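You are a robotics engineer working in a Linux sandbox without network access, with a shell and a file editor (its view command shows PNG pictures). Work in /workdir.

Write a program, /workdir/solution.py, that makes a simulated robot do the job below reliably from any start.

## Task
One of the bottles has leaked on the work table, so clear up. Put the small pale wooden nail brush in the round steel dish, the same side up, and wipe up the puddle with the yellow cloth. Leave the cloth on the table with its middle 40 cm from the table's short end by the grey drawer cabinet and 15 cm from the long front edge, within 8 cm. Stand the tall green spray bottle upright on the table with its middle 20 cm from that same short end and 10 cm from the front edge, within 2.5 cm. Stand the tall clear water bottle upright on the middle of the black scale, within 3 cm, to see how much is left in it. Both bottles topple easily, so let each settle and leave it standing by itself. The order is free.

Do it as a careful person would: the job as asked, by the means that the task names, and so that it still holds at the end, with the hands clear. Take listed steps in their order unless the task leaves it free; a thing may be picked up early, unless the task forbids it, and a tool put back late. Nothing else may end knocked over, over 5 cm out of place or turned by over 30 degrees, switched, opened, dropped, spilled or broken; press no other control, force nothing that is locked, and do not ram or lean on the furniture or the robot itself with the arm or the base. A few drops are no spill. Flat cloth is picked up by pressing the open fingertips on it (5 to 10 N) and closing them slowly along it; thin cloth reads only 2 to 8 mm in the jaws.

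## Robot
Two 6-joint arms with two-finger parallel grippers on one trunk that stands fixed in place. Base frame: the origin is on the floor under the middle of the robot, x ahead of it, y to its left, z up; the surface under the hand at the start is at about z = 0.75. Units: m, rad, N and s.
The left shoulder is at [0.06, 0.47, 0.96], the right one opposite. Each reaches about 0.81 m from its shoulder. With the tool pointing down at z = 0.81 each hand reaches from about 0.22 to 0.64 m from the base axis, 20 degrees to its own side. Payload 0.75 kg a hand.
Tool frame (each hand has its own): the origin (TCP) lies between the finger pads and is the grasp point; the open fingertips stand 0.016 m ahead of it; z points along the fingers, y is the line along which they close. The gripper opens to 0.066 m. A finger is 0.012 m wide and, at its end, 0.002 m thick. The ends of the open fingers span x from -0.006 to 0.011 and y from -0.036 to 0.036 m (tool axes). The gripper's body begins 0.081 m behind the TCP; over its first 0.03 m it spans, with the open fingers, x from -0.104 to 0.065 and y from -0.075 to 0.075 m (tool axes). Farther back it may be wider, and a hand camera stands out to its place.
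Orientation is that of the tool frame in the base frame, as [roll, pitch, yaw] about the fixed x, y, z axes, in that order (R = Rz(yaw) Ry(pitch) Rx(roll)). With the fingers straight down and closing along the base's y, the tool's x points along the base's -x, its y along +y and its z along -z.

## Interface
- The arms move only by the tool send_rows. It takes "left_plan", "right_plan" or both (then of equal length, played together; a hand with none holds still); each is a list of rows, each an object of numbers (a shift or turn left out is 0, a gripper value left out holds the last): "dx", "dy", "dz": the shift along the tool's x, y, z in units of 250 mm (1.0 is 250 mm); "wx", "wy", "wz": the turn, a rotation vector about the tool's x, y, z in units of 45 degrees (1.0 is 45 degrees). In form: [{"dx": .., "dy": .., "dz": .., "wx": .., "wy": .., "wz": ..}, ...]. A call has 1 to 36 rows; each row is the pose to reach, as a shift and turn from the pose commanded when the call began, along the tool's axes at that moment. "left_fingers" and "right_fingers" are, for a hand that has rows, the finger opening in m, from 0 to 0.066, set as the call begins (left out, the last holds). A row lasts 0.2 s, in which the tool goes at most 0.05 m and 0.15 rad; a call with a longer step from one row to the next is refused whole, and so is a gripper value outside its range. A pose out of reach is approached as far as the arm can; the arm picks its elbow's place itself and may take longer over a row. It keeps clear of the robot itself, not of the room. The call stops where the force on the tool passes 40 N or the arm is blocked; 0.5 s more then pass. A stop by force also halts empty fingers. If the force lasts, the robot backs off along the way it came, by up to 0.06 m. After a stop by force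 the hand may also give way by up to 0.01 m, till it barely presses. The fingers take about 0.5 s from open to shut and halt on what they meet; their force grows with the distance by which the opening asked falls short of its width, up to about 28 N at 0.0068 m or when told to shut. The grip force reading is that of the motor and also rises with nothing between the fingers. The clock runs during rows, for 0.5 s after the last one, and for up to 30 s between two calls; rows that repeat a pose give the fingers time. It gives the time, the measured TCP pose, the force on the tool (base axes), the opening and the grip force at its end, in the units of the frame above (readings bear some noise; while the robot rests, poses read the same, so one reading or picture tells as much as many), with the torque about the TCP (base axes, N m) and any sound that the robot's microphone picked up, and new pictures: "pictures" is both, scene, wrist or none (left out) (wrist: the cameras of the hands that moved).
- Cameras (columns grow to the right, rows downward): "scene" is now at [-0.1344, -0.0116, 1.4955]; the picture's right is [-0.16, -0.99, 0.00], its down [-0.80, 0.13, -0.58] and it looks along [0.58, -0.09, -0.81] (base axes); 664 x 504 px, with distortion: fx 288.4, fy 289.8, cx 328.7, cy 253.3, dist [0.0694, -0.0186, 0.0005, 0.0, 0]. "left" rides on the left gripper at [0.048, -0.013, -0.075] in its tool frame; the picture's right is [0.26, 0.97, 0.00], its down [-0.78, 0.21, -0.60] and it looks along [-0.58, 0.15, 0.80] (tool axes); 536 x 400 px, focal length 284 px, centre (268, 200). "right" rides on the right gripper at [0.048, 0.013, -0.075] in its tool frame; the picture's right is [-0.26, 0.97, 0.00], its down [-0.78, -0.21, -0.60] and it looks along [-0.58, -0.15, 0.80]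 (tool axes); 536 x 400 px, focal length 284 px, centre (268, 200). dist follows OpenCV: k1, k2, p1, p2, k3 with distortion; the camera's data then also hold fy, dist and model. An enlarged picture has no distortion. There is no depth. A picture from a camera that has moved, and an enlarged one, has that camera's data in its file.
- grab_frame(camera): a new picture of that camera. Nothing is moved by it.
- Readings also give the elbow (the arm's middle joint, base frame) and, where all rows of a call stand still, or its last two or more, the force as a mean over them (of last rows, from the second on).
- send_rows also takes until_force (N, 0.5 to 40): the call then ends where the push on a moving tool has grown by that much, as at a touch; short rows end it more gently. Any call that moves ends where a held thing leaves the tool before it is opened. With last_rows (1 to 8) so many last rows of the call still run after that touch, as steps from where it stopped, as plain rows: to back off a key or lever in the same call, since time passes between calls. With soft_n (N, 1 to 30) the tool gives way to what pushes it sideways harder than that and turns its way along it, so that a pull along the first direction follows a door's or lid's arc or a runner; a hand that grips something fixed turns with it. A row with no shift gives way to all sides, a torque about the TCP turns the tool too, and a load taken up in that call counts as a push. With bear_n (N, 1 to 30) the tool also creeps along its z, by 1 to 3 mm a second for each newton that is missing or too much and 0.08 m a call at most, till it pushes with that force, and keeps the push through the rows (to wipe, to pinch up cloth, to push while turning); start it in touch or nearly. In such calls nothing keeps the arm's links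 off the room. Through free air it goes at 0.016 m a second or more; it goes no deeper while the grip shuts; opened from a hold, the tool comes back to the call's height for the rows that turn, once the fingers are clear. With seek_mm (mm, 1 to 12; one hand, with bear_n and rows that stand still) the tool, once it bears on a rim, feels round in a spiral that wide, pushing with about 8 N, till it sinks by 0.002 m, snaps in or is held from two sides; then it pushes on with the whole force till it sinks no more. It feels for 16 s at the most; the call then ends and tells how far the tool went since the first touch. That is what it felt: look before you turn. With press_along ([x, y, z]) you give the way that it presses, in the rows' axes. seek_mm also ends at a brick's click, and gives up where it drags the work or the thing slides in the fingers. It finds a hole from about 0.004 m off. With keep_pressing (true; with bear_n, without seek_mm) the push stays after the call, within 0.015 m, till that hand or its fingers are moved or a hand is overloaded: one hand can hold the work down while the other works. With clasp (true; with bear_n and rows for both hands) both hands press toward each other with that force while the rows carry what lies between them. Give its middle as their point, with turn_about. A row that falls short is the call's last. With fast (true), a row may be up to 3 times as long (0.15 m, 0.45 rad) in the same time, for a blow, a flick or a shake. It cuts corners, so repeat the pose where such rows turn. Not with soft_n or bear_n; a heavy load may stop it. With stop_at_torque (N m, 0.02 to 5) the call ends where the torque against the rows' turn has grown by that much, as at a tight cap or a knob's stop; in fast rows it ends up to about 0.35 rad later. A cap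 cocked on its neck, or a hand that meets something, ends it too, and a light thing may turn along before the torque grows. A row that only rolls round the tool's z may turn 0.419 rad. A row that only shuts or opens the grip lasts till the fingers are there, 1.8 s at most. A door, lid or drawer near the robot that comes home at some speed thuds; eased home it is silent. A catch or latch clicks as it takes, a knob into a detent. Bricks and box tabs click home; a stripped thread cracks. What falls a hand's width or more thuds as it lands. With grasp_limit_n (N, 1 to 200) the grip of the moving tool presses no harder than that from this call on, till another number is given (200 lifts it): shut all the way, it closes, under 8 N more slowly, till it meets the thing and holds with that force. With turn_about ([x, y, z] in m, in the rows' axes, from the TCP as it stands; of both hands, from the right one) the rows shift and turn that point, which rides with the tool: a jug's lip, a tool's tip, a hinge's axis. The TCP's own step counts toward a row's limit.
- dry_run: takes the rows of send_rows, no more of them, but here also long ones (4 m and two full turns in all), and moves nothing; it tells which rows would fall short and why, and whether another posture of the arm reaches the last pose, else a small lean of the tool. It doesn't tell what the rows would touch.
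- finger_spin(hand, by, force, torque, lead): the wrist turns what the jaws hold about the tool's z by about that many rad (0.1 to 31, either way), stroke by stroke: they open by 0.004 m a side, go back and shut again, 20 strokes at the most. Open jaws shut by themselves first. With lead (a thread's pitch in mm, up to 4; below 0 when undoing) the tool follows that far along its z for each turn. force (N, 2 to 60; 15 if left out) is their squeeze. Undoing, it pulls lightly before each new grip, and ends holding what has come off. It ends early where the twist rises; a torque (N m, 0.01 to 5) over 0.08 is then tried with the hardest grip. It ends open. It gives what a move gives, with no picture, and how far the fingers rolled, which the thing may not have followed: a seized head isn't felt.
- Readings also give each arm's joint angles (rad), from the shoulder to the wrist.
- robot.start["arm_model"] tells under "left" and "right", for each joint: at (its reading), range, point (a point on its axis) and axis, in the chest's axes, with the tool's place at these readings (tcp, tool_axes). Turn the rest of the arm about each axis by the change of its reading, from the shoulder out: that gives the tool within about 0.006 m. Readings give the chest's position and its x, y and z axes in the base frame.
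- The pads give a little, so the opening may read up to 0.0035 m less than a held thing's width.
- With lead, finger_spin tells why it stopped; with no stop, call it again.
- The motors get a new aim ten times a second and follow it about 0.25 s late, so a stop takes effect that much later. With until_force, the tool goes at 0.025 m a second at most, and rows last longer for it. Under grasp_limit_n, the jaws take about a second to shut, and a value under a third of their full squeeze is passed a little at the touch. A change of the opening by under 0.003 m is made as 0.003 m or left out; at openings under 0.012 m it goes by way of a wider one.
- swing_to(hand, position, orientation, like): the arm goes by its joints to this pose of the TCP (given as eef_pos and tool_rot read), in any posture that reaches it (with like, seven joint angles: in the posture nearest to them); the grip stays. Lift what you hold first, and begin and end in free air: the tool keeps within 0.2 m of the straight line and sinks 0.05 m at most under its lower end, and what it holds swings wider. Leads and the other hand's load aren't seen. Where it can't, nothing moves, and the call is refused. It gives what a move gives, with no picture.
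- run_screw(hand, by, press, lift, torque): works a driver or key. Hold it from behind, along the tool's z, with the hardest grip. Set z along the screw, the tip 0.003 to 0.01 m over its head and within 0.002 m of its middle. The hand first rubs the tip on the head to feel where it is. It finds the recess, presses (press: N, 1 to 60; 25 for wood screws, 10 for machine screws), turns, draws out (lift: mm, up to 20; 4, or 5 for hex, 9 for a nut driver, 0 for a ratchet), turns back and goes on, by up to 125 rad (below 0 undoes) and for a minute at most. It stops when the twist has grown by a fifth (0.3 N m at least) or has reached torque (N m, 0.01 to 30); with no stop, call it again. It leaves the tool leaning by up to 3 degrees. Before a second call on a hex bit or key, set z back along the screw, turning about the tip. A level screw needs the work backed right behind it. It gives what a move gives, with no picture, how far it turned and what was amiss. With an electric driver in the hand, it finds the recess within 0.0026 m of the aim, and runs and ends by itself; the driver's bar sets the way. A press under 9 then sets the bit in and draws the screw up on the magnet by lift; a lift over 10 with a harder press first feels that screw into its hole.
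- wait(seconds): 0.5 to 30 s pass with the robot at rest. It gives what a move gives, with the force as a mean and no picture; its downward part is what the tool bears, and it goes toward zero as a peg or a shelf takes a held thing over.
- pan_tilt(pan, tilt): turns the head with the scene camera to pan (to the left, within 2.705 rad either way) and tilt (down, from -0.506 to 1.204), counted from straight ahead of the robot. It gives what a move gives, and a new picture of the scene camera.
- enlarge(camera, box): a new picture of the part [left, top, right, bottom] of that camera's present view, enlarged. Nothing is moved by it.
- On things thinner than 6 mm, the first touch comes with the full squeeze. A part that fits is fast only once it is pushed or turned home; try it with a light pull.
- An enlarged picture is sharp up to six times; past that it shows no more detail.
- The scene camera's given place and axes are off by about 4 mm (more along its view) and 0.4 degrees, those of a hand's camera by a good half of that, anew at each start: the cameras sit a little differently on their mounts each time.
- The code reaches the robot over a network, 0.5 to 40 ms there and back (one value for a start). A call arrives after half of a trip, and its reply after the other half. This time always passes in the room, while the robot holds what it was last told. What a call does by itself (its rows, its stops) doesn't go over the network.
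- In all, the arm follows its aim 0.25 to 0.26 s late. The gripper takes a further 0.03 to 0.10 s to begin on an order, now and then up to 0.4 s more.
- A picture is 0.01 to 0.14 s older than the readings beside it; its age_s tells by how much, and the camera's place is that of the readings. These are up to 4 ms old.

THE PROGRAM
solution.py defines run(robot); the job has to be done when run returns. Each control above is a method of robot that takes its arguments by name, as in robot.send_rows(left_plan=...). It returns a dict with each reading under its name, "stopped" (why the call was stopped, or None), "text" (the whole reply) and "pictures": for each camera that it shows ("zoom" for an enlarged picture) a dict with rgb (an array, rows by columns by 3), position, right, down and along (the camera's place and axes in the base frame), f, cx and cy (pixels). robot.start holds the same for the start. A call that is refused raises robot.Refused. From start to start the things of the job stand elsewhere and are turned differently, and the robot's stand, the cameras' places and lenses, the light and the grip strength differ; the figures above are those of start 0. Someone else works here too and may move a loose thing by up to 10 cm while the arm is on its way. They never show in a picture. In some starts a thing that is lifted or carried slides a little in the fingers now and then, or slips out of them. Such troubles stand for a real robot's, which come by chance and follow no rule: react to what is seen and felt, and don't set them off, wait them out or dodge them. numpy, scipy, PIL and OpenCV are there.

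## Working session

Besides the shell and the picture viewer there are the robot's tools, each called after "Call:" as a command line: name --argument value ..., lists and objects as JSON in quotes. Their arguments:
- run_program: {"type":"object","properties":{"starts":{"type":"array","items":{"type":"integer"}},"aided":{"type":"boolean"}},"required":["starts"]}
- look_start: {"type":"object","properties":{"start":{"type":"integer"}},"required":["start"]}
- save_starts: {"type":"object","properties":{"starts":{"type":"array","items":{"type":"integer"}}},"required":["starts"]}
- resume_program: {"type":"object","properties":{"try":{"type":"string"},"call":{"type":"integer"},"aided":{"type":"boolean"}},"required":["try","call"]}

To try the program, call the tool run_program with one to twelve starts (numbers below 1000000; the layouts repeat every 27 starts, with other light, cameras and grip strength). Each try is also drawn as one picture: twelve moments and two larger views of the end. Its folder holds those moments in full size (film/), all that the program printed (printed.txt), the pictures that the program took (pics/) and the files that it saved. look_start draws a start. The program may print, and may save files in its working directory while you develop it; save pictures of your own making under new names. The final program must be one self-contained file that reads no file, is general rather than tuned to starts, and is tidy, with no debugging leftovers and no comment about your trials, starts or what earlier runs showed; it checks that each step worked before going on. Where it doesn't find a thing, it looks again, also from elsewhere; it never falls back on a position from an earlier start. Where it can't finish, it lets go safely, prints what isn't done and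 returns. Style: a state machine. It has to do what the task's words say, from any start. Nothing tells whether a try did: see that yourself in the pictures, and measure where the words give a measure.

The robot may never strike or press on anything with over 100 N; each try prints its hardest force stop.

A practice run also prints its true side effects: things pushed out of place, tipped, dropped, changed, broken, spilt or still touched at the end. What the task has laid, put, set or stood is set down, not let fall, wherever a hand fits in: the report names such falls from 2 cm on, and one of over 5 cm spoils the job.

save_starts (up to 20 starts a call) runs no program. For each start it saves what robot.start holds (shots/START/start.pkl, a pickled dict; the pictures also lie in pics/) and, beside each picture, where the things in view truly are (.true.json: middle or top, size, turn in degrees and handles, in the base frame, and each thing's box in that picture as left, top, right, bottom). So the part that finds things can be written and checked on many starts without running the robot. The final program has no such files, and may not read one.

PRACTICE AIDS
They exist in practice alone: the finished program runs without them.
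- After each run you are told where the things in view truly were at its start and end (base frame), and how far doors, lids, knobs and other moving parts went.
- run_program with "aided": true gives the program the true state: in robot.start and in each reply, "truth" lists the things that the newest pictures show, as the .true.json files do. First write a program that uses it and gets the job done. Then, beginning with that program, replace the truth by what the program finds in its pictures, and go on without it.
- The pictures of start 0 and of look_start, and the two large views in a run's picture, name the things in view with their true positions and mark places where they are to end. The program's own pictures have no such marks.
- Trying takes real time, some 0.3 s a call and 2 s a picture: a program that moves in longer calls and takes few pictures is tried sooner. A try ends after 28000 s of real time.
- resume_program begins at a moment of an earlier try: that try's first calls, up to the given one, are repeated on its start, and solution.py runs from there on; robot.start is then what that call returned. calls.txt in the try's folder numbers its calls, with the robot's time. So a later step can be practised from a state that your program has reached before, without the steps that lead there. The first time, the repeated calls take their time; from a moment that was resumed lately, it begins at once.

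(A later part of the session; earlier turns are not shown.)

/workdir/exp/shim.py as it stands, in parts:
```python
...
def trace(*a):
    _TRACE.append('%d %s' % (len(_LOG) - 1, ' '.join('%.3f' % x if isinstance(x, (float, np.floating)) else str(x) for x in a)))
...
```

Call:
run_program --starts '[0,1,3,4,6,12,17,19,22,23,24,109]' --aided true

```text
start 0: the program ran to its end; ended at 316 s after 245 calls; force stops 0; side effects: spray tipped; picture: runs/011_start0/film.png
truly, at the start (base frame, m): soot brush middle [0.438, 0.143, 0.767], turned 25.0 degrees; dish top [0.614, 0.338, 0.764], turned 39.0 degrees; yellow wiping cloth middle [0.598, 0.128, 0.751], its own corners [[0.509, 0.221, 0.751], [0.504, 0.044, 0.752], [0.681, 0.037, 0.751], [0.687, 0.214, 0.751]], 100% lying open; work table front strip top [0.35, -0.14, 0.75], turned -90.0 degrees; surface cleaner middle [0.37, -0.065, 0.862], turned 0.0 degrees; water bottle middle [0.39, -0.18, 0.856], turned -90.0 degrees; kitchen scale pan top [0.378, -0.34, 0.768], turned -90.0 degrees; surface cleaner trigger middle [0.339, -0.065, 0.93], turned to -0.0 degrees (shut 0.0, open 20.0); lid middle [0.39, -0.18, 0.96], turned -90.0 degrees; aluminium block middle [0.522, -0.075, 0.76], turned -101.0 degrees; steel tag middle [0.527, -0.167, 0.755], turned -99.0 degrees; aluminium block middle [0.534, -0.007, 0.76], turned -63.0 degrees; steel tag middle [0.527, -0.233, 0.755], turned -84.0 degrees; kitchen scale middle [0.36, -0.34, 0.759], turned -90.0 degrees; brass disc middle [0.577, -0.157, 0.755], turned -90.0 degrees; steel tag middle [0.527, -0.299, 0.755], turned -73.0 degrees
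truly, at the end (base frame, m): soot brush middle [0.617, 0.341, 0.781], turned 24.0 degrees; dish top [0.614, 0.338, 0.764], turned 39.0 degrees; yellow wiping cloth middle [0.598, 0.128, 0.751], its own corners [[0.509, 0.221, 0.751], [0.504, 0.044, 0.752], [0.681, 0.037, 0.751], [0.687, 0.214, 0.751]], 100% lying open; work table front strip top [0.35, -0.14, 0.75], turned -90.0 degrees; surface cleaner middle [0.319, 0.032, 0.772], turned 85.0 degrees; water bottle middle [0.381, -0.336, 0.874], turned -91.0 degrees; kitchen scale pan top [0.378, -0.34, 0.768], turned -90.0 degrees; lid middle [0.381, -0.336, 0.978], turned -91.0 degrees; tray side clamp middle [0.391, -0.735, 0.976], slid to 0.0 (shut 0.0, open 0.064); kitchen scale tare button middle [0.274, -0.395, 0.769], slid to -0.0 (shut 0.0, open 0.002); kitchen scale middle [0.36, -0.34, 0.759], turned -90.0 degrees; steel tag middle [0.527, -0.299, 0.755], turned -73.0 degrees
truly, parts that move: surface cleaner trigger turns from 0 (shut) to 20 (open) degrees: -0 at the start, -0 to -0 on the way, -0 at the end; kitchen scale tare button slides from 0 (shut) to 2 (open) mm: -0 at the start, -0 to -0 on the way, -0 at the end; tray side clamp slides from 0 (shut) to 64 (open) mm: 0 at the start, 0 to 0 on the way, 0 at the end; bath start button slides from 0 (shut) to 2 (open) mm: -0 at the start, -0 to -0 on the way, -0 at the end; bath lid turns from 0 (shut) to 100 (open) degrees: -0 at the start, -0 to -0 on the way, -0 at the end
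137 approach: the spray bottle is no longer where it was
156 approach: the spray bottle is no longer where it was
175 approach: the spray bottle is no longer where it was
194 approach: the spray bottle is no longer where it was
213 approach: the spray bottle is no longer where it was
232 approach: the spray bottle is no longer where it was
245 Not done: the spray bottle is not in its place; the cloth is not in its place; the puddle is not wiped up.

start 1: the program ran to its end; ended at 296 s after 213 calls; force stops 0; side effects: none; picture: runs/011_start1/film.png
truly, at the start (base frame, m): soot brush middle [0.473, 0.116, 0.767], turned 73.0 degrees; dish top [0.646, 0.428, 0.764], turned 74.0 degrees; yellow wiping cloth middle [0.648, 0.228, 0.751], its own corners [[0.559, 0.321, 0.751], [0.554, 0.144, 0.752], [0.731, 0.137, 0.751], [0.737, 0.314, 0.751]], 100% lying open; surface cleaner middle [0.339, -0.049, 0.862], turned 0.0 degrees; water bottle middle [0.44, -0.08, 0.856], turned -90.0 degrees; kitchen scale pan top [0.428, -0.24, 0.768], turned -90.0 degrees; surface cleaner trigger middle [0.309, -0.049, 0.93], turned to -0.0 degrees (shut 0.0, open 20.0); lid middle [0.44, -0.08, 0.96], turned -90.0 degrees; steel parts dish middle [0.646, 0.428, 0.771], turned 74.0 degrees; kitchen scale middle [0.41, -0.24, 0.759], turned -90.0 degrees; kitchen scale tare button middle [0.324, -0.295, 0.769], slid to -0.0 (shut 0.0, open 0.002); aluminium block middle [0.584, 0.093, 0.76], turned -63.0 degrees; steel tag middle [0.577, -0.067, 0.755], turned -99.0 degrees; steel tag middle [0.577, -0.133, 0.755], turned -84.0 degrees; aluminium block middle [0.572, 0.025, 0.76], turned -101.0 degrees; steel tag middle [0.577, -0.199, 0.755],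 turned -73.0 degrees
truly, at the end (base frame, m): soot brush middle [0.654, 0.425, 0.781], turned 143.0 degrees; dish top [0.646, 0.428, 0.764], turned 75.0 degrees; yellow wiping cloth middle [0.392, 0.096, 0.763], its own corners [[0.323, 0.092, 0.753], [0.357, 0.086, 0.751], [0.39, 0.085, 0.751], [0.473, 0.104, 0.751]], 27% lying open; work table front strip top [0.4, -0.04, 0.75], turned -90.0 degrees; surface cleaner middle [0.382, 0.315, 0.862], turned 16.0 degrees; water bottle middle [0.421, -0.24, 0.874], turned -90.0 degrees; surface cleaner trigger middle [0.352, 0.306, 0.93], turned to -0.0 degrees (shut 0.0, open 20.0); lid middle [0.421, -0.24, 0.978], turned -90.0 degrees; tray side clamp middle [0.44, -0.635, 0.976], slid to 0.0 (shut 0.0, open 0.064); kitchen scale tare button middle [0.324, -0.295, 0.769], slid to -0.0 (shut 0.0, open 0.002); kitchen scale middle [0.41, -0.24, 0.759], turned -90.0 degrees
truly, parts that move: surface cleaner trigger turns from 0 (shut) to 20 (open) degrees: -0 at the start, -0 to -0 on the way, -0 at the end; kitchen scale tare button slides from 0 (shut) to 2 (open) mm: -0 at the start, -0 to -0 on the way, -0 at the end; laptop tray turns from 0 (shut) to 40 (open) degrees: -0 at the start, -0 to -0 on the way, -0 at the end; tray side clamp slides from 0 (shut) to 64 (open) mm: 0 at the start, 0 to 0 on the way, 0 at the end; bath lid turns from 0 (shut) to 100 (open) degrees: -0 at the start, -0 to -0 on the way, -0 at the end; bath start button slides from 0 (shut) to 2 (open) mm: -0 at the start, -0 to -0 on the way, -0 at the end
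213 The job is done.

start 3: the program ran to its end; ended at 410 s after 305 calls; force stops 1, the hardest at 40 N; side effects: none; picture: runs/011_start3/film.png
truly, at the start (base frame, m): soot brush middle [0.425, 0.109, 0.767], turned 48.0 degrees; dish top [0.64, 0.318, 0.764], turned 3.0 degrees; yellow wiping cloth middle [0.598, 0.128, 0.751], its own corners [[0.509, 0.221, 0.751], [0.504, 0.044, 0.752], [0.681, 0.037, 0.751], [0.687, 0.214, 0.751]], 100% lying open; work table front strip top [0.35, -0.14, 0.75], turned -90.0 degrees; surface cleaner middle [0.281, -0.148, 0.862], turned 0.0 degrees; water bottle middle [0.39, -0.18, 0.856], turned -90.0 degrees; kitchen scale pan top [0.378, -0.34, 0.768], turned -90.0 degrees; surface cleaner trigger middle [0.25, -0.148, 0.93], turned to -0.0 degrees (shut 0.0, open 20.0); lid middle [0.39, -0.18, 0.96], turned -90.0 degrees; aluminium block middle [0.522, -0.075, 0.76], turned -101.0 degrees; kitchen scale middle [0.36, -0.34, 0.759], turned -90.0 degrees; steel tag middle [0.527, -0.167, 0.755], turned -99.0 degrees; aluminium block middle [0.534, -0.007, 0.76], turned -63.0 degrees; kitchen scale tare button middle [0.274, -0.395, 0.769], slid to -0.0 (shut 0.0, open 0.002); steel tag middle [0.527, -0.233, 0.755], turned -84.0 degrees; brass disc middle [0.577, -0.157, 0.755], turned -90.0 degrees
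truly, at the end (base frame, m): soot brush middle [0.655, 0.302, 0.781], turned 13.0 degrees; dish top [0.64, 0.318, 0.764], turned 4.0 degrees; yellow wiping cloth middle [0.372, 0.007, 0.762], its own corners [[0.28, 0.029, 0.751], [0.351, -0.022, 0.756], [0.409, -0.021, 0.751], [0.35, 0.026, 0.751]], 27% lying open; work table front strip top [0.35, -0.14, 0.75], turned -90.0 degrees; surface cleaner middle [0.328, 0.217, 0.862], turned 101.0 degrees; water bottle middle [0.378, -0.337, 0.874], turned -89.0 degrees; kitchen scale pan top [0.378, -0.34, 0.768], turned -90.0 degrees; lid middle [0.378, -0.337, 0.978], turned -89.0 degrees; surface cleaner trigger middle [0.333, 0.187, 0.93], turned to -0.0 degrees (shut 0.0, open 20.0); tray side clamp middle [0.391, -0.735, 0.976], slid to 0.0 (shut 0.0, open 0.064); kitchen scale tare button middle [0.274, -0.395, 0.769], slid to -0.0 (shut 0.0, open 0.002); kitchen scale middle [0.36, -0.34, 0.759], turned -90.0 degrees; steel tag middle [0.527, -0.299, 0.755], turned -73.0 degrees
truly, parts that move: surface cleaner trigger turns from 0 (shut) to 20 (open) degrees: -0 at the start, -0 to -0 on the way, -0 at the end; kitchen scale tare button slides from 0 (shut) to 2 (open) mm: -0 at the start, -0 to -0 on the way, -0 at the end; tray side clamp slides from 0 (shut) to 64 (open) mm: 0 at the start, 0 to 0 on the way, 0 at the end; bath lid turns from 0 (shut) to 100 (open) degrees: -0 at the start, -0 to -0 on the way, -0 at the end; bath start button slides from 0 (shut) to 2 (open) mm: -0 at the start, -0 to -0 on the way, -0 at the end
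109 approach: the brush is no longer where it was
140 carry: the right arm was stopped: stopped in row 6 (right hand): the force on the tool passed its limit at 40 N (the readings are from after the stop); the commanded pose is now the measured one
161 approach: the brush is no longer where it was
233 inspect: the cloth is not in the fingers
254 approach: the brush is no longer where it was
305 The job is done.

start 4: the program ran to its end; ended at 419 s after 296 calls; force stops 0; side effects: none; picture: runs/011_start4/film.png
truly, at the start (base frame, m): soot brush middle [0.31, 0.183, 0.767], turned -151.0 degrees; dish top [0.499, 0.377, 0.764], turned -155.0 degrees; yellow wiping cloth middle [0.598, 0.178, 0.751], its own corners [[0.509, 0.271, 0.751], [0.504, 0.094, 0.752], [0.681, 0.087, 0.751], [0.687, 0.264, 0.751]], 100% lying open; work table front strip top [0.35, -0.09, 0.75], turned -90.0 degrees; surface cleaner middle [0.419, -0.051, 0.862], turned 0.0 degrees; water bottle middle [0.39, -0.13, 0.856], turned -90.0 degrees; kitchen scale pan top [0.378, -0.29, 0.768], turned -90.0 degrees; lid middle [0.39, -0.13, 0.96], turned -90.0 degrees; surface cleaner trigger middle [0.389, -0.051, 0.93], turned to -0.0 degrees (shut 0.0, open 20.0); steel parts dish middle [0.499, 0.377, 0.771], turned -155.0 degrees; kitchen scale middle [0.36, -0.29, 0.759], turned -90.0 degrees; aluminium block middle [0.522, -0.025, 0.76], turned -101.0 degrees; aluminium block middle [0.534, 0.043, 0.76], turned -63.0 degrees; steel tag middle [0.527, -0.117, 0.755], turned -99.0 degrees; kitchen scale tare button middle [0.274, -0.345, 0.769], slid to -0.0 (shut 0.0, open 0.002); steel tag middle [0.527, -0.183, 0.755], turned -84.0 degrees
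truly, at the end (base frame, m): soot brush middle [0.507, 0.37, 0.781], turned -151.0 degrees; yellow wiping cloth middle [0.362, 0.08, 0.761], its own corners [[0.307, 0.102, 0.751], [0.335, 0.028, 0.755], [0.425, 0.024, 0.752], [0.349, 0.114, 0.751]], 39% lying open; work table front strip top [0.35, -0.09, 0.75], turned -90.0 degrees; surface cleaner middle [0.328, 0.268, 0.862], turned 103.0 degrees; water bottle middle [0.379, -0.287, 0.874], turned -90.0 degrees; kitchen scale pan top [0.378, -0.29, 0.768], turned -90.0 degrees; lid middle [0.379, -0.287, 0.978], turned -90.0 degrees; surface cleaner trigger middle [0.335, 0.238, 0.93], turned to -0.0 degrees (shut 0.0, open 20.0); tray side clamp middle [0.39, -0.685, 0.976], slid to 0.0 (shut 0.0, open 0.064); kitchen scale tare button middle [0.274, -0.345, 0.769], slid to -0.0 (shut 0.0, open 0.002); kitchen scale middle [0.36, -0.29, 0.759], turned -90.0 degrees; steel parts dish middle [0.499, 0.377, 0.771], turned -155.0 degrees
truly, parts that move: surface cleaner trigger turns from 0 (shut) to 20 (open) degrees: -0 at the start, -0 to -0 on the way, -0 at the end; kitchen scale tare button slides from 0 (shut) to 2 (open) mm: -0 at the start, -0 to -0 on the way, -0 at the end; tray side clamp slides from 0 (shut) to 64 (open) mm: 0 at the start, 0 to 0 on the way, 0 at the end; bath start button slides from 0 (shut) to 2 (open) mm: -0 at the start, -0 to -0 on the way, -0 at the end; bath lid turns from 0 (shut) to 100 (open) degrees: -0 at the start, -0 to -0 on the way, -0 at the end
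170 approach: the brush is no longer where it was
185 approach: the brush is no longer where it was
200 approach: the brush is no longer where it was
215 approach: the brush is no longer where it was
230 approach: the brush is no longer where it was
245 approach: the brush is no longer where it was
296 Not done: the brush is not in its place.

start 6: the program ran to its end; ended at 284 s after 200 calls; force stops 0; side effects: none; picture: runs/011_start6/film.png
truly, at the start (base frame, m): soot brush middle [0.3, 0.287, 0.767], turned -143.0 degrees; dish top [0.507, 0.452, 0.764], turned -76.0 degrees; yellow wiping cloth middle [0.598, 0.228, 0.751], its own corners [[0.509, 0.321, 0.751], [0.504, 0.144, 0.752], [0.681, 0.137, 0.751], [0.687, 0.314, 0.751]], 100% lying open; work table front strip top [0.35, -0.04, 0.75], turned -90.0 degrees; surface cleaner middle [0.428, 0.091, 0.862], turned 0.0 degrees; water bottle middle [0.39, -0.08, 0.856], turned -90.0 degrees; kitchen scale pan top [0.378, -0.24, 0.768], turned -90.0 degrees; lid middle [0.39, -0.08, 0.96], turned -90.0 degrees; surface cleaner trigger middle [0.397, 0.091, 0.93], turned to -0.0 degrees (shut 0.0, open 20.0); aluminium block middle [0.522, 0.025, 0.76], turned -101.0 degrees; steel tag middle [0.527, -0.067, 0.755], turned -99.0 degrees; aluminium block middle [0.534, 0.093, 0.76], turned -63.0 degrees; steel tag middle [0.527, -0.133, 0.755], turned -84.0 degrees; kitchen scale middle [0.36, -0.24, 0.759], turned -90.0 degrees; brass disc middle [0.577, -0.057, 0.755], turned -90.0 degrees; tray of blanks middle [0.575, -0.135, 0.757], turned -90.0 degrees
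truly, at the end (base frame, m): soot brush middle [0.503, 0.446, 0.781], turned 96.0 degrees; dish top [0.507, 0.452, 0.764], turned -76.0 degrees; yellow wiping cloth middle [0.37, 0.146, 0.761], its own corners [[0.328, 0.166, 0.751], [0.33, 0.108, 0.751], [0.425, 0.082, 0.751], [0.399, 0.154, 0.751]], 31% lying open; work table front strip top [0.35, -0.04, 0.75], turned -90.0 degrees; surface cleaner middle [0.329, 0.313, 0.862], turned 1.0 degrees; water bottle middle [0.375, -0.242, 0.874], turned -91.0 degrees; surface cleaner trigger middle [0.299, 0.313, 0.93], turned to -0.0 degrees (shut 0.0, open 20.0); lid middle [0.375, -0.242, 0.978], turned -91.0 degrees; tray side clamp middle [0.391, -0.635, 0.976], slid to 0.0 (shut 0.0, open 0.064); steel parts dish middle [0.507, 0.452, 0.771], turned -76.0 degrees; kitchen scale tare button middle [0.274, -0.295, 0.769], slid to -0.0 (shut 0.0, open 0.002); kitchen scale middle [0.36, -0.24, 0.759], turned -90.0 degrees; laptop tray middle [0.432, -0.838, 0.985], turned to -0.0 degrees (shut 0.0, open 40.0)
truly, parts that move: surface cleaner trigger turns from 0 (shut) to 20 (open) degrees: -0 at the start, -0 to -0 on the way, -0 at the end; kitchen scale tare button slides from 0 (shut) to 2 (open) mm: -0 at the start, -0 to -0 on the way, -0 at the end; tray side clamp slides from 0 (shut) to 64 (open) mm: 0 at the start, 0 to 0 on the way, 0 at the end; laptop tray turns from 0 (shut) to 40 (open) degrees: -0 at the start, -0 to -0 on the way, -0 at the end; bath start button slides from 0 (shut) to 2 (open) mm: -0 at the start, -0 to -0 on the way, -0 at the end; bath lid turns from 0 (shut) to 100 (open) degrees: -0 at the start, -0 to -0 on the way, -0 at the end; laptop lid turns from 0 (shut) to 120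 (open) degrees: 106 at the start, 106 to 106 on the way, 106 at the end; stop key slides from 0 (shut) to 2 (open) mm: -0 at the start, -0 to -0 on the way, -0 at the end
133 approach: the brush is no longer where it was
148 approach: the brush is no longer where it was
200 The job is done.

start 12: the program ran to its end; ended at 302 s after 227 calls; force stops 0; side effects: none; picture: runs/011_start12/film.png
truly, at the start (base frame, m): soot brush middle [0.445, 0.26, 0.767], turned 169.0 degrees; dish top [0.422, 0.407, 0.764], turned -179.0 degrees; yellow wiping cloth middle [0.598, 0.178, 0.751], its own corners [[0.509, 0.271, 0.751], [0.504, 0.094, 0.752], [0.681, 0.087, 0.751], [0.687, 0.264, 0.751]], 100% lying open; work table front strip top [0.35, -0.09, 0.75], turned -90.0 degrees; surface cleaner middle [0.414, -0.045, 0.862], turned 0.0 degrees; water bottle middle [0.39, -0.13, 0.856], turned -90.0 degrees; kitchen scale pan top [0.378, -0.29, 0.768], turned -90.0 degrees; lid middle [0.39, -0.13, 0.96], turned -90.0 degrees; surface cleaner trigger middle [0.384, -0.045, 0.93], turned to -0.0 degrees (shut 0.0, open 20.0); steel parts dish middle [0.422, 0.407, 0.771], turned -179.0 degrees; kitchen scale middle [0.36, -0.29, 0.759], turned -90.0 degrees; aluminium block middle [0.522, -0.025, 0.76], turned -101.0 degrees; steel tag middle [0.527, -0.117, 0.755], turned -99.0 degrees; kitchen scale tare button middle [0.274, -0.345, 0.769], slid to -0.0 (shut 0.0, open 0.002); steel tag middle [0.527, -0.183, 0.755], turned -84.0 degrees; aluminium block middle [0.534, 0.043, 0.76], turned -63.0 degrees
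truly, at the end (base frame, m): soot brush middle [0.433, 0.407, 0.781], turned 169.0 degrees; dish top [0.422, 0.407, 0.764], turned -179.0 degrees; yellow wiping cloth middle [0.369, 0.084, 0.764], its own corners [[0.313, 0.06, 0.751], [0.342, 0.093, 0.751], [0.44, 0.061, 0.751], [0.367, 0.111, 0.751]], 28% lying open; work table front strip top [0.35, -0.09, 0.75], turned -90.0 degrees; surface cleaner middle [0.33, 0.269, 0.862], turned 1.0 degrees; water bottle middle [0.376, -0.289, 0.874], turned -90.0 degrees; lid middle [0.376, -0.289, 0.978], turned -90.0 degrees; surface cleaner trigger middle [0.3, 0.268, 0.93], turned to -0.0 degrees (shut 0.0, open 20.0); tray side clamp middle [0.39, -0.685, 0.976], slid to 0.0 (shut 0.0, open 0.064); steel parts dish middle [0.422, 0.407, 0.771], turned -179.0 degrees; kitchen scale tare button middle [0.274, -0.345, 0.769], slid to -0.0 (shut 0.0, open 0.002); kitchen scale middle [0.36, -0.29, 0.759], turned -90.0 degrees
truly, parts that move: surface cleaner trigger turns from 0 (shut) to 20 (open) degrees: -0 at the start, -0 to -0 on the way, -0 at the end; kitchen scale tare button slides from 0 (shut) to 2 (open) mm: -0 at the start, -0 to -0 on the way, -0 at the end; tray side clamp slides from 0 (shut) to 64 (open) mm: 0 at the start, 0 to 0 on the way, 0 at the end; bath start button slides from 0 (shut) to 2 (open) mm: -0 at the start, -0 to -0 on the way, -0 at the end; bath lid turns from 0 (shut) to 100 (open) degrees: -0 at the start, -0 to -0 on the way, -0 at the end
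63 approach: the brush is no longer where it was
227 The job is done.

start 17: the program ran to its end; ended at 241 s after 176 calls; force stops 0; side effects: none; picture: runs/011_start17/film.png
truly, at the start (base frame, m): soot brush middle [0.289, 0.212, 0.767], turned 165.0 degrees; dish top [0.508, 0.397, 0.764], turned -150.0 degrees; yellow wiping cloth middle [0.548, 0.178, 0.751], its own corners [[0.459, 0.271, 0.751], [0.454, 0.094, 0.752], [0.631, 0.087, 0.751], [0.637, 0.264, 0.751]], 100% lying open; work table front strip top [0.3, -0.09, 0.75], turned -90.0 degrees; surface cleaner middle [0.369, 0.018, 0.862], turned 0.0 degrees; water bottle middle [0.34, -0.13, 0.856], turned -90.0 degrees; kitchen scale pan top [0.328, -0.29, 0.768], turned -90.0 degrees; surface cleaner trigger middle [0.338, 0.018, 0.93], turned to -0.0 degrees (shut 0.0, open 20.0); lid middle [0.34, -0.13, 0.96], turned -90.0 degrees; aluminium block middle [0.472, -0.025, 0.76], turned -101.0 degrees; aluminium block middle [0.484, 0.043, 0.76], turned -63.0 degrees; steel tag middle [0.477, -0.117, 0.755], turned -99.0 degrees; brass disc middle [0.527, -0.107, 0.755], turned -90.0 degrees; steel tag middle [0.477, -0.183, 0.755], turned -84.0 degrees; brass disc middle [0.553, -0.137, 0.755], turned -90.0 degrees; slate coaster middle [0.585, 0.005, 0.759], turned -84.0 degrees
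truly, at the end (base frame, m): soot brush middle [0.51, 0.413, 0.781], turned 114.0 degrees; dish top [0.508, 0.397, 0.764], turned -150.0 degrees; yellow wiping cloth middle [0.314, 0.062, 0.76], its own corners [[0.266, 0.092, 0.753], [0.326, -0.001, 0.751], [0.394, 0.009, 0.751], [0.31, 0.072, 0.753]], 41% lying open; work table front strip top [0.3, -0.09, 0.75], turned -90.0 degrees; surface cleaner middle [0.285, 0.268, 0.862], turned 0.0 degrees; water bottle middle [0.326, -0.287, 0.874], turned -90.0 degrees; lid middle [0.326, -0.287, 0.978], turned -90.0 degrees; surface cleaner trigger middle [0.254, 0.268, 0.93], turned to -0.0 degrees (shut 0.0, open 20.0); tray side clamp middle [0.34, -0.685, 0.976], slid to 0.0 (shut 0.0, open 0.064); kitchen scale tare button middle [0.224, -0.345, 0.769], slid to -0.0 (shut 0.0, open 0.002); kitchen scale middle [0.31, -0.29, 0.759], turned -90.0 degrees; steel parts dish middle [0.508, 0.397, 0.771], turned -150.0 degrees; laptop middle [0.57, -0.475, 0.759], turned -90.0 degrees; steel tag middle [0.477, -0.249, 0.755], turned -73.0 degrees
truly, parts that move: surface cleaner trigger turns from 0 (shut) to 20 (open) degrees: -0 at the start, -0 to -0 on the way, -0 at the end; tray side clamp slides from 0 (shut) to 64 (open) mm: 0 at the start, 0 to 0 on the way, 0 at the end; kitchen scale tare button slides from 0 (shut) to 2 (open) mm: -0 at the start, -0 to -0 on the way, -0 at the end; bath start button slides from 0 (shut) to 2 (open) mm: -0 at the start, -0 to -0 on the way, -0 at the end; bath lid turns from 0 (shut) to 100 (open) degrees: -0 at the start, -0 to -0 on the way, -0 at the end
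176 The job is done.

start 19: the program ran to its end; ended at 402 s after 302 calls; force stops 0; side effects: none; picture: runs/011_start19/film.png
truly, at the start (base frame, m): soot brush middle [0.29, 0.292, 0.767], turned -74.0 degrees; dish top [0.444, 0.451, 0.764], turned 163.0 degrees; yellow wiping cloth middle [0.548, 0.228, 0.751], its own corners [[0.459, 0.321, 0.751], [0.454, 0.144, 0.752], [0.631, 0.137, 0.751], [0.637, 0.314, 0.751]], 100% lying open; work table front strip top [0.3, -0.04, 0.75], turned -90.0 degrees; surface cleaner middle [0.322, 0.012, 0.862], turned 0.0 degrees; water bottle middle [0.34, -0.08, 0.856], turned -90.0 degrees; kitchen scale pan top [0.328, -0.24, 0.768], turned -90.0 degrees; lid middle [0.34, -0.08, 0.96], turned -90.0 degrees; surface cleaner trigger middle [0.291, 0.012, 0.93], turned to -0.0 degrees (shut 0.0, open 20.0); steel tag middle [0.477, -0.067, 0.755], turned -99.0 degrees; aluminium block middle [0.472, 0.025, 0.76], turned -101.0 degrees; steel tag middle [0.477, -0.133, 0.755], turned -84.0 degrees; brass disc middle [0.527, -0.057, 0.755], turned -90.0 degrees; aluminium block middle [0.484, 0.093, 0.76], turned -63.0 degrees; kitchen scale middle [0.31, -0.24, 0.759], turned -90.0 degrees; tray of blanks middle [0.525, -0.135, 0.757], turned -90.0 degrees
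truly, at the end (base frame, m): soot brush middle [0.447, 0.44, 0.781], turned 13.0 degrees; yellow wiping cloth middle [0.312, 0.123, 0.76], its own corners [[0.266, 0.152, 0.754], [0.312, 0.072, 0.755], [0.368, 0.074, 0.753], [0.311, 0.157, 0.751]], 47% lying open; work table front strip top [0.3, -0.04, 0.75], turned -90.0 degrees; surface cleaner middle [0.279, 0.317, 0.862], turned 0.0 degrees; water bottle middle [0.327, -0.235, 0.874], turned -90.0 degrees; lid middle [0.327, -0.235, 0.978], turned -90.0 degrees; surface cleaner trigger middle [0.248, 0.318, 0.93], turned to -0.0 degrees (shut 0.0, open 20.0); tray side clamp middle [0.341, -0.635, 0.976], slid to 0.0 (shut 0.0, open 0.064); steel parts dish middle [0.444, 0.451, 0.771], turned 163.0 degrees; kitchen scale tare button middle [0.224, -0.295, 0.769], slid to -0.0 (shut 0.0, open 0.002); kitchen scale middle [0.31, -0.24, 0.759], turned -90.0 degrees; laptop tray middle [0.382, -0.838, 0.985], turned to -0.0 degrees (shut 0.0, open 40.0); laptop middle [0.57, -0.425, 0.759], turned -90.0 degrees
truly, parts that move: surface cleaner trigger turns from 0 (shut) to 20 (open) degrees: -0 at the start, -0 to -0 on the way, -0 at the end; tray side clamp slides from 0 (shut) to 64 (open) mm: 0 at the start, 0 to 0 on the way, 0 at the end; kitchen scale tare button slides from 0 (shut) to 2 (open) mm: -0 at the start, -0 to -0 on the way, -0 at the end; laptop tray turns from 0 (shut) to 40 (open) degrees: -0 at the start, -0 to -0 on the way, -0 at the end; bath start button slides from 0 (shut) to 2 (open) mm: -0 at the start, -0 to -0 on the way, -0 at the end; bath lid turns from 0 (shut) to 100 (open) degrees: -0 at the start, -0 to -0 on the way, -0 at the end; stop key slides from 0 (shut) to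 2 (open) mm: -0 at the start, -0 to -0 on the way, -0 at the end; laptop lid turns from 0 (shut) to 120 (open) degrees: 106 at the start, 106 to 106 on the way, 106 at the end
141 approach: the brush is no longer where it was
165 grasp: the brush is not in the fingers
186 approach: the brush is no longer where it was
209 grasp: the brush is not in the fingers
230 approach: the brush is no longer where it was
250 approach: the brush is no longer where it was
302 Not done: the brush is not in its place.

start 22: the program ran to its end; ended at 254 s after 180 calls; force stops 0; side effects: none; picture: runs/011_start22/film.png
truly, at the start (base frame, m): soot brush middle [0.299, 0.185, 0.767], turned 116.0 degrees; dish top [0.532, 0.394, 0.764], turned -154.0 degrees; yellow wiping cloth middle [0.548, 0.178, 0.751], its own corners [[0.459, 0.271, 0.751], [0.454, 0.094, 0.752], [0.631, 0.087, 0.751], [0.637, 0.264, 0.751]], 100% lying open; work table front strip top [0.3, -0.09, 0.75], turned -90.0 degrees; surface cleaner middle [0.381, 0.091, 0.862], turned 0.0 degrees; water bottle middle [0.34, -0.13, 0.856], turned -90.0 degrees; kitchen scale pan top [0.328, -0.29, 0.768], turned -90.0 degrees; lid middle [0.34, -0.13, 0.96], turned -90.0 degrees; surface cleaner trigger middle [0.35, 0.091, 0.93], turned to -0.0 degrees (shut 0.0, open 20.0); steel parts dish middle [0.532, 0.394, 0.771], turned -154.0 degrees; aluminium block middle [0.472, -0.025, 0.76], turned -101.0 degrees; steel tag middle [0.477, -0.117, 0.755], turned -99.0 degrees; aluminium block middle [0.484, 0.043, 0.76], turned -63.0 degrees; kitchen scale middle [0.31, -0.29, 0.759], turned -90.0 degrees; steel tag middle [0.477, -0.183, 0.755], turned -84.0 degrees; brass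 disc middle [0.527, -0.107, 0.755], turned -90.0 degrees
truly, at the end (base frame, m): soot brush middle [0.544, 0.397, 0.781], turned 135.0 degrees; dish top [0.532, 0.394, 0.764], turned -154.0 degrees; yellow wiping cloth middle [0.318, 0.075, 0.763], its own corners [[0.253, 0.091, 0.751], [0.299, 0.013, 0.751], [0.38, 0.046, 0.751], [0.317, 0.123, 0.751]], 33% lying open; work table front strip top [0.3, -0.09, 0.75], turned -90.0 degrees; surface cleaner middle [0.28, 0.272, 0.862], turned -16.0 degrees; water bottle middle [0.327, -0.286, 0.874], turned -90.0 degrees; lid middle [0.327, -0.286, 0.978], turned -90.0 degrees; surface cleaner trigger middle [0.251, 0.28, 0.93], turned to -0.0 degrees (shut 0.0, open 20.0); tray side clamp middle [0.34, -0.685, 0.976], slid to 0.0 (shut 0.0, open 0.064); kitchen scale tare button middle [0.224, -0.345, 0.769], slid to -0.0 (shut 0.0, open 0.002); kitchen scale middle [0.31, -0.29, 0.759], turned -90.0 degrees; steel parts dish middle [0.532, 0.394, 0.771], turned -154.0 degrees; laptop middle [0.57, -0.475, 0.759], turned -90.0 degrees; steel tag middle [0.477, -0.249, 0.755], turned -73.0 degrees
truly, parts that move: surface cleaner trigger turns from 0 (shut) to 20 (open) degrees: -0 at the start, -0 to -0 on the way, -0 at the end; kitchen scale tare button slides from 0 (shut) to 2 (open) mm: -0 at the start, -0 to -0 on the way, -0 at the end; laptop lid turns from 0 (shut) to 120 (open) degrees: 106 at the start, 106 to 106 on the way, 106 at the end; tray side clamp slides from 0 (shut) to 64 (open) mm: 0 at the start, 0 to 0 on the way, 0 at the end; bath start button slides from 0 (shut) to 2 (open) mm: -0 at the start, -0 to -0 on the way, -0 at the end; bath lid turns from 0 (shut) to 100 (open) degrees: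 -0 at the start, -0 to -0 on the way, -0 at the end
180 The job is done.

start 23: the program ran to its end; ended at 382 s after 372 calls; force stops 0; side effects: none; picture: runs/011_start23/film.png
truly, at the start (base frame, m): soot brush middle [0.428, 0.252, 0.767], turned -12.0 degrees; dish top [0.669, 0.41, 0.764], turned 98.0 degrees; yellow wiping cloth middle [0.648, 0.178, 0.751], its own corners [[0.559, 0.271, 0.751], [0.554, 0.094, 0.752], [0.731, 0.087, 0.751], [0.737, 0.264, 0.751]], 100% lying open; work table front strip top [0.4, -0.09, 0.75], turned -90.0 degrees; surface cleaner middle [0.494, 0.084, 0.862], turned 0.0 degrees; water bottle middle [0.44, -0.13, 0.856], turned -90.0 degrees; kitchen scale pan top [0.428, -0.29, 0.768], turned -90.0 degrees; lid middle [0.44, -0.13, 0.96], turned -90.0 degrees; surface cleaner trigger middle [0.463, 0.084, 0.93], turned to -0.0 degrees (shut 0.0, open 20.0); kitchen scale middle [0.41, -0.29, 0.759], turned -90.0 degrees; aluminium block middle [0.572, -0.025, 0.76], turned -101.0 degrees; steel tag middle [0.577, -0.117, 0.755], turned -99.0 degrees; kitchen scale tare button middle [0.324, -0.345, 0.769], slid to -0.0 (shut 0.0, open 0.002); aluminium block middle [0.584, 0.043, 0.76], turned -63.0 degrees; brass disc middle [0.627, -0.107, 0.755], turned -90.0 degrees; steel tag middle [0.577, -0.249, 0.755], turned -73.0 degrees
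truly, at the end (base frame, m): soot brush middle [0.671, 0.411, 0.781], turned -11.0 degrees; dish top [0.668, 0.41, 0.764], turned 98.0 degrees; yellow wiping cloth middle [0.648, 0.178, 0.751], its own corners [[0.559, 0.271, 0.751], [0.554, 0.094, 0.752], [0.731, 0.087, 0.751], [0.737, 0.264, 0.751]], 100% lying open; work table front strip top [0.4, -0.09, 0.75], turned -90.0 degrees; surface cleaner middle [0.494, 0.084, 0.862], turned 0.0 degrees; water bottle middle [0.428, -0.289, 0.874], turned -90.0 degrees; kitchen scale pan top [0.428, -0.29, 0.768], turned -90.0 degrees; lid middle [0.428, -0.289, 0.978], turned -90.0 degrees; tray side clamp middle [0.441, -0.685, 0.976], slid to 0.0 (shut 0.0, open 0.064); kitchen scale tare button middle [0.324, -0.345, 0.769], slid to -0.0 (shut 0.0, open 0.002); kitchen scale middle [0.41, -0.29, 0.759], turned -90.0 degrees; surface cleaner trigger middle [0.463, 0.084, 0.93], turned to -0.0 degrees (shut 0.0, open 20.0)
truly, parts that move: surface cleaner trigger turns from 0 (shut) to 20 (open) degrees: -0 at the start, -0 to -0 on the way, -0 at the end; kitchen scale tare button slides from 0 (shut) to 2 (open) mm: -0 at the start, -0 to -0 on the way, -0 at the end; tray side clamp slides from 0 (shut) to 64 (open) mm: 0 at the start, 0 to 0 on the way, 0 at the end; bath start button slides from 0 (shut) to 2 (open) mm: -0 at the start, -0 to -0 on the way, -0 at the end; bath lid turns from 0 (shut) to 100 (open) degrees: -0 at the start, -0 to -0 on the way, -0 at the end; top drawer slides from 0 (shut) to 315 (open) mm: 0 at the start, 0 to 0 on the way, 0 at the end
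121 approach: the hand does not get square over the spray bottle
160 approach: the hand does not get square over the spray bottle
201 approach: the hand does not get square over the spray bottle
242 approach: the hand does not get square over the spray bottle
282 approach: the hand does not get square over the spray bottle
324 approach: the hand does not get square over the spray bottle
364 approach: the hand does not get square over the spray bottle
372 Not done: the spray bottle is not in its place; the cloth is not in its place; the puddle is not wiped up.

start 24: the program did not end by itself; ended at 148 s after 117 calls; force stops 0; side effects: soot brush tipped; picture: runs/011_start24/film.png
truly, at the start (base frame, m): soot brush middle [0.52, 0.074, 0.767], turned 99.0 degrees; dish top [0.696, 0.408, 0.764], turned 11.0 degrees; yellow wiping cloth middle [0.648, 0.178, 0.751], its own corners [[0.559, 0.271, 0.751], [0.554, 0.094, 0.752], [0.731, 0.087, 0.751], [0.737, 0.264, 0.751]], 100% lying open; work table front strip top [0.4, -0.09, 0.75], turned -90.0 degrees; surface cleaner middle [0.419, -0.057, 0.862], turned 0.0 degrees; water bottle middle [0.44, -0.13, 0.856], turned -90.0 degrees; kitchen scale pan top [0.428, -0.29, 0.768], turned -90.0 degrees; surface cleaner trigger middle [0.389, -0.057, 0.93], turned to -0.0 degrees (shut 0.0, open 20.0); lid middle [0.44, -0.13, 0.96], turned -90.0 degrees; kitchen scale middle [0.41, -0.29, 0.759], turned -90.0 degrees; kitchen scale tare button middle [0.324, -0.345, 0.769], slid to -0.0 (shut 0.0, open 0.002); aluminium block middle [0.572, -0.025, 0.76], turned -101.0 degrees; steel tag middle [0.577, -0.117, 0.755], turned -99.0 degrees; aluminium block middle [0.584, 0.043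, 0.76], turned -63.0 degrees; steel tag middle [0.577, -0.249, 0.755], turned -73.0 degrees; brass disc middle [0.627, -0.107, 0.755], turned -90.0 degrees
truly, at the end (base frame, m): soot brush middle [0.472, 0.063, 0.767], turned 128.0 degrees; dish top [0.696, 0.408, 0.764], turned 11.0 degrees; yellow wiping cloth middle [0.648, 0.178, 0.751], its own corners [[0.559, 0.271, 0.751], [0.554, 0.094, 0.752], [0.731, 0.087, 0.751], [0.737, 0.264, 0.751]], 100% lying open; work table front strip top [0.4, -0.09, 0.75], turned -90.0 degrees; surface cleaner middle [0.352, 0.01, 0.862], turned 17.0 degrees; water bottle middle [0.427, -0.289, 0.874], turned -107.0 degrees; kitchen scale pan top [0.428, -0.29, 0.768], turned -90.0 degrees; surface cleaner trigger middle [0.323, 0.001, 0.93], turned to -0.0 degrees (shut 0.0, open 20.0); lid middle [0.427, -0.289, 0.978], turned -107.0 degrees; tray side clamp middle [0.44, -0.685, 0.976], slid to 0.0 (shut 0.0, open 0.064); aluminium block middle [0.572, -0.025, 0.76], turned -101.0 degrees; aluminium block middle [0.584, 0.043, 0.76], turned -63.0 degrees; steel tag middle [0.577, -0.117, 0.755], turned -99.0 degrees; kitchen scale tare button middle [0.324, -0.345, 0.769], slid to -0.0 (shut 0.0, open 0.002); steel tag middle [0.577, -0.183, 0.755], turned -84.0 degrees; brass disc middle [0.627, -0.107, 0.755], turned -90.0 degrees
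truly, parts that move: surface cleaner trigger turns from 0 (shut) to 20 (open) degrees: -0 at the start, -0 to -0 on the way, -0 at the end; kitchen scale tare button slides from 0 (shut) to 2 (open) mm: -0 at the start, -0 to -0 on the way, -0 at the end; tray side clamp slides from 0 (shut) to 64 (open) mm: 0 at the start, 0 to 0 on the way, 0 at the end
63 carry: the left arm was stopped: stopped in row 8 (left hand): the held thing left the tool; the commanded pose is now the measured one

start 109: the program ran to its end; ended at 313 s after 221 calls; force stops 2, the hardest at 40 N; side effects: none; picture: runs/011_start109/film.png
truly, at the start (base frame, m): soot brush middle [0.473, 0.116, 0.767], turned 73.0 degrees; dish top [0.646, 0.428, 0.764], turned 74.0 degrees; yellow wiping cloth middle [0.648, 0.228, 0.751], its own corners [[0.559, 0.321, 0.751], [0.554, 0.144, 0.752], [0.731, 0.137, 0.751], [0.737, 0.314, 0.751]], 100% lying open; work table front strip top [0.4, -0.04, 0.75], turned -90.0 degrees; surface cleaner middle [0.338, -0.052, 0.863], turned 0.0 degrees; water bottle middle [0.44, -0.08, 0.856], turned -90.0 degrees; kitchen scale pan top [0.428, -0.24, 0.768], turned -90.0 degrees; surface cleaner trigger middle [0.307, -0.054, 0.93], turned to -0.0 degrees (shut 0.0, open 20.0); lid middle [0.44, -0.08, 0.96], turned -90.0 degrees; kitchen scale middle [0.41, -0.24, 0.759], turned -90.0 degrees; steel tag middle [0.577, -0.067, 0.755], turned -99.0 degrees; aluminium block middle [0.572, 0.025, 0.76], turned -101.0 degrees; kitchen scale tare button middle [0.324, -0.295, 0.769], slid to -0.0 (shut 0.0, open 0.002); steel tag middle [0.577, -0.133, 0.755], turned -84.0 degrees; steel tag middle [0.577, -0.199, 0.755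], turned -73.0 degrees; aluminium block middle [0.584, 0.093, 0.76], turned -63.0 degrees
truly, at the end (base frame, m): soot brush middle [0.647, 0.43, 0.781], turned -149.0 degrees; dish top [0.646, 0.428, 0.764], turned 74.0 degrees; yellow wiping cloth middle [0.417, 0.113, 0.76], its own corners [[0.444, 0.2, 0.757], [0.374, 0.14, 0.751], [0.442, 0.134, 0.751], [0.452, 0.081, 0.755]], 31% lying open; work table front strip top [0.4, -0.04, 0.75], turned -90.0 degrees; surface cleaner middle [0.383, 0.317, 0.862], turned 6.0 degrees; water bottle middle [0.427, -0.239, 0.874], turned -73.0 degrees; kitchen scale pan top [0.428, -0.24, 0.768], turned -90.0 degrees; surface cleaner trigger middle [0.352, 0.314, 0.93], turned to -0.0 degrees (shut 0.0, open 20.0); tray side clamp middle [0.441, -0.635, 0.976], slid to 0.0 (shut 0.0, open 0.064); lid middle [0.427, -0.239, 0.978], turned -73.0 degrees; kitchen scale tare button middle [0.324, -0.295, 0.769], slid to -0.0 (shut 0.0, open 0.002); kitchen scale middle [0.41, -0.24, 0.759], turned -90.0 degrees; laptop tray middle [0.482, -0.838, 0.985], turned to -0.0 degrees (shut 0.0, open 40.0)
truly, parts that move: surface cleaner trigger turns from 0 (shut) to 20 (open) degrees: -0 at the start, -0 to -0 on the way, -0 at the end; kitchen scale tare button slides from 0 (shut) to 2 (open) mm: -0 at the start, -0 to -0 on the way, -0 at the end; laptop tray turns from 0 (shut) to 40 (open) degrees: -0 at the start, -0 to -0 on the way, -0 at the end; tray side clamp slides from 0 (shut) to 64 (open) mm: 0 at the start, 0 to 0 on the way, 0 at the end; bath start button slides from 0 (shut) to 2 (open) mm: -0 at the start, -0 to -0 on the way, -0 at the end; bath lid turns from 0 (shut) to 100 (open) degrees: -0 at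 the start, -0 to -0 on the way, -0 at the end
102 carry: the left arm was stopped: stopped in row 4 (left hand): the force on the tool passed its limit at 40 N (the readings are from after the stop); the commanded pose is now the measured one
129 carry: the left arm was stopped: stopped in row 4 (left hand): the force on the tool passed its limit at 40 N (the readings are from after the stop); the commanded pose is now the measured one
221 The job is done.
```

```bash
cd /workdir; cat > tools/tr.sh <<'E'
#!/bin/bash
# run from to [exclude pattern]
awk -v a=$2 -v b=$3 '$1>=a && $1<=b' /workdir/runs/$1/trace.txt | grep -Ev "${4:-marks|find|things|edge}" | cut -c1-${5:-170}
E
chmod +x tools/tr.sh; tools/tr.sh 011_start0 88 140; ls runs/011_start24; tail -5 runs/011_start24/calls.txt | cut -c1-300; cat runs/011_start24/printed.txt | tail
```

```text
88 at left [0.5426 0.3446 1.0504] [-0.2828  1.3631  0.4259] 0.056
88 state survey
89 at left [0.3271 0.4382 1.1284] [-2.937  -1.8338  8.4259] 0.056
92 state choose
92 state approach
92 move spray bottle right [ 0.3775 -0.0651  0.957 ] 0.003 0.450 [0.3936 0.0551 0.957 ] 0.903 2 0.928
93 at right [ 0.3124 -0.068   1.0498] [-0.1266 -2.7083 -0.232 ] 0.066
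94 look right True [-1.3959 -0.3925  2.7452] [0.3338 5.6006 2.6607]
97 uncovered 0
98 at right [ 0.3295 -0.0617  1.0197] [0.3351 3.5517 4.1316] 0.066
99 look right True [-1.2705 -0.379   2.8939] [-0.6413  5.2424  3.9705]
99 refit 0.679 [-0.4581 -0.0454  0.    ] 0.209
100 at right [ 0.357  -0.0663  0.9973] [-0.4301 -1.0359 -0.2496] 0.066
101 look right True [-1.2508 -0.2215  2.8924] [-0.3466  5.616   5.0677]
101 refit 0.655 [0.9301 0.3218 0.    ] -0.634
102 at right [ 0.3785 -0.0644  0.9581] [0.5459 0.5139 1.0677] 0.066
103 look right True [-1.0713 -0.3229  3.12  ] [-1.4696  5.542   5.6968]
103 refit 0.641 [ 0.031  -1.5114  0.    ] 0.291
103 state grasp
104 at right [ 0.3785 -0.0655  0.9575] [ 0.6027 -0.194  -1.2   ] 0.024
105 at right [ 0.3786 -0.0656  0.9575] [ 0.1006 -0.0986  0.    ] 0.024
105 state carry
106 TRUTH surface cleaner [ 0.367 -0.068  0.871] 0.000 2 [0.757, 0.985]
106 at right [ 0.3764 -0.0681  0.9661] [ -2.2007  -2.5015 -12.9032] 0.024
107 TRUTH surface cleaner [ 0.37  -0.065  0.877] 0.000 1 [0.764, 0.99]
107 at right [ 0.3786 -0.0657  0.9718] [ 0.0003 -0.0994 -7.2032] 0.024
108 at right [ 0.3795 -0.0649  0.9725] [ 0.9012  0.7027 -6.5032] 0.024
109 TRUTH surface cleaner [ 0.371 -0.064  0.88 ] 0.000 1 [0.767, 0.993]
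109 at right [ 0.3795 -0.0648  0.9747] [ 0.9009  0.802  -4.3032] 0.024
110 TRUTH surface cleaner [ 0.376 -0.032  0.873] 16.000 2 [0.758, 0.987]
110 at right [ 0.382  -0.0278  1.001 ] [-1.589  -2.4158 21.9968] 0.024
111 TRUTH surface cleaner [ 0.385 -0.002  0.865] 34.000 6 [0.748, 0.982]
111 at right [0.3913 0.0145 0.9916] [ 2.746  -0.39   12.5968] 0.024
112 TRUTH surface cleaner [0.393 0.019 0.868] 50.000 17 [0.745, 0.992]
112 at right [0.3954 0.0578 0.9889] [1.8786 2.7121 9.8968] 0.024
112 state set_down
113 look right True [-2.0525 -1.1189  2.2677] [-1.3662  2.6971  4.0329]
116 uncovered 0
117 at right [0.3953 0.0566 0.9871] [1.7211 1.5406 8.1329] 0.024
118 TRUTH surface cleaner [0.39  0.018 0.868] 50.000 17 [0.745, 0.991]
118 at right [0.3922 0.0558 0.9872] [-3.1011 -0.8105  0.1   ] 0.024
118 down [-1.38    0.7301 30.2329]
119 TRUTH surface cleaner [0.319 0.032 0.772] 85.000 95 [0.734, 0.81]
119 at right [0.3906 0.0556 0.9781] [-1.6006 -0.206  -9.1   ] 0.034
120 at right [0.3906 0.0557 0.9781] [-0.      0.0997  0.    ] 0.066
121 at right [0.3816 0.043  0.9983] [  2.2745   1.8893 -20.8477] 0.066
122 at right [0.3575 0.016  1.0535] [-0.9188  1.472   3.5329] 0.066
122 state survey
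123 at right [ 0.3251 -0.4471  1.1175] [-4.868  -7.1149 -2.4671] 0.066
127 at left [0.4203 0.1409 1.0518] [0.3417 0.8675 1.8259] 0.056
128 look left True [ 0.3672 -2.1196 -2.8202] [ 1.9506 -5.0933  0.9706]
129 at left [0.3955 0.1904 1.0387] [ 35.4991 -69.582  -11.3294] 0.056
130 look left True [ 0.0051 -2.465  -2.6085] [ 1.0135 -4.5428 -0.939 ]
130 state choose
130 state approach
130 move spray bottle left [0.3669 0.0638 0.957 ] -0.316 0.000 [0.3134 0.2238 0.957 ] -0.316 2 0.058
131 at left [0.3459 0.0766 1.0636] [-2.0635  6.5201 13.561 ] 0.066
132 look left True [ 0.6224 -2.1443 -2.768 ] [ 2.2582 -6.1926  1.8832]
135 uncovered 0
136 at left [0.3482 0.0661 1.0264] [ 0.3228 -3.9427  4.3832] 0.066
137 look left True [ 0.6921 -2.2305 -2.8292] [ 2.0047 -6.5749  1.5911]
137 refit 0.183 [  5.8259 -13.9816   0.    ] 9.202
137 PRINT approach: the spray bottle is no longer where it was
137 state recover
138 at left [0.348  0.0669 1.0246] [ 0.2071  0.7947 -1.5   ] 0.034
139 at left [0.3482 0.0666 1.0243] [ 0.1998 -0.2999 -0.3   ] 0.066
140 at left [0.348  0.0678 1.0679] [ 0.2268  0.6838 -1.3951] 0.066
calls.txt
film
film.png
pics
printed.txt
solution.py
113 145.1 s enlarge
114 146.2 s send_rows
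115 146.2 s grab_frame
116 147.9 s send_rows
117 147.9 s grab_frame
63 carry: the left arm was stopped: stopped in row 8 (left hand): the held thing left the tool; the commanded pose is now the measured one
```

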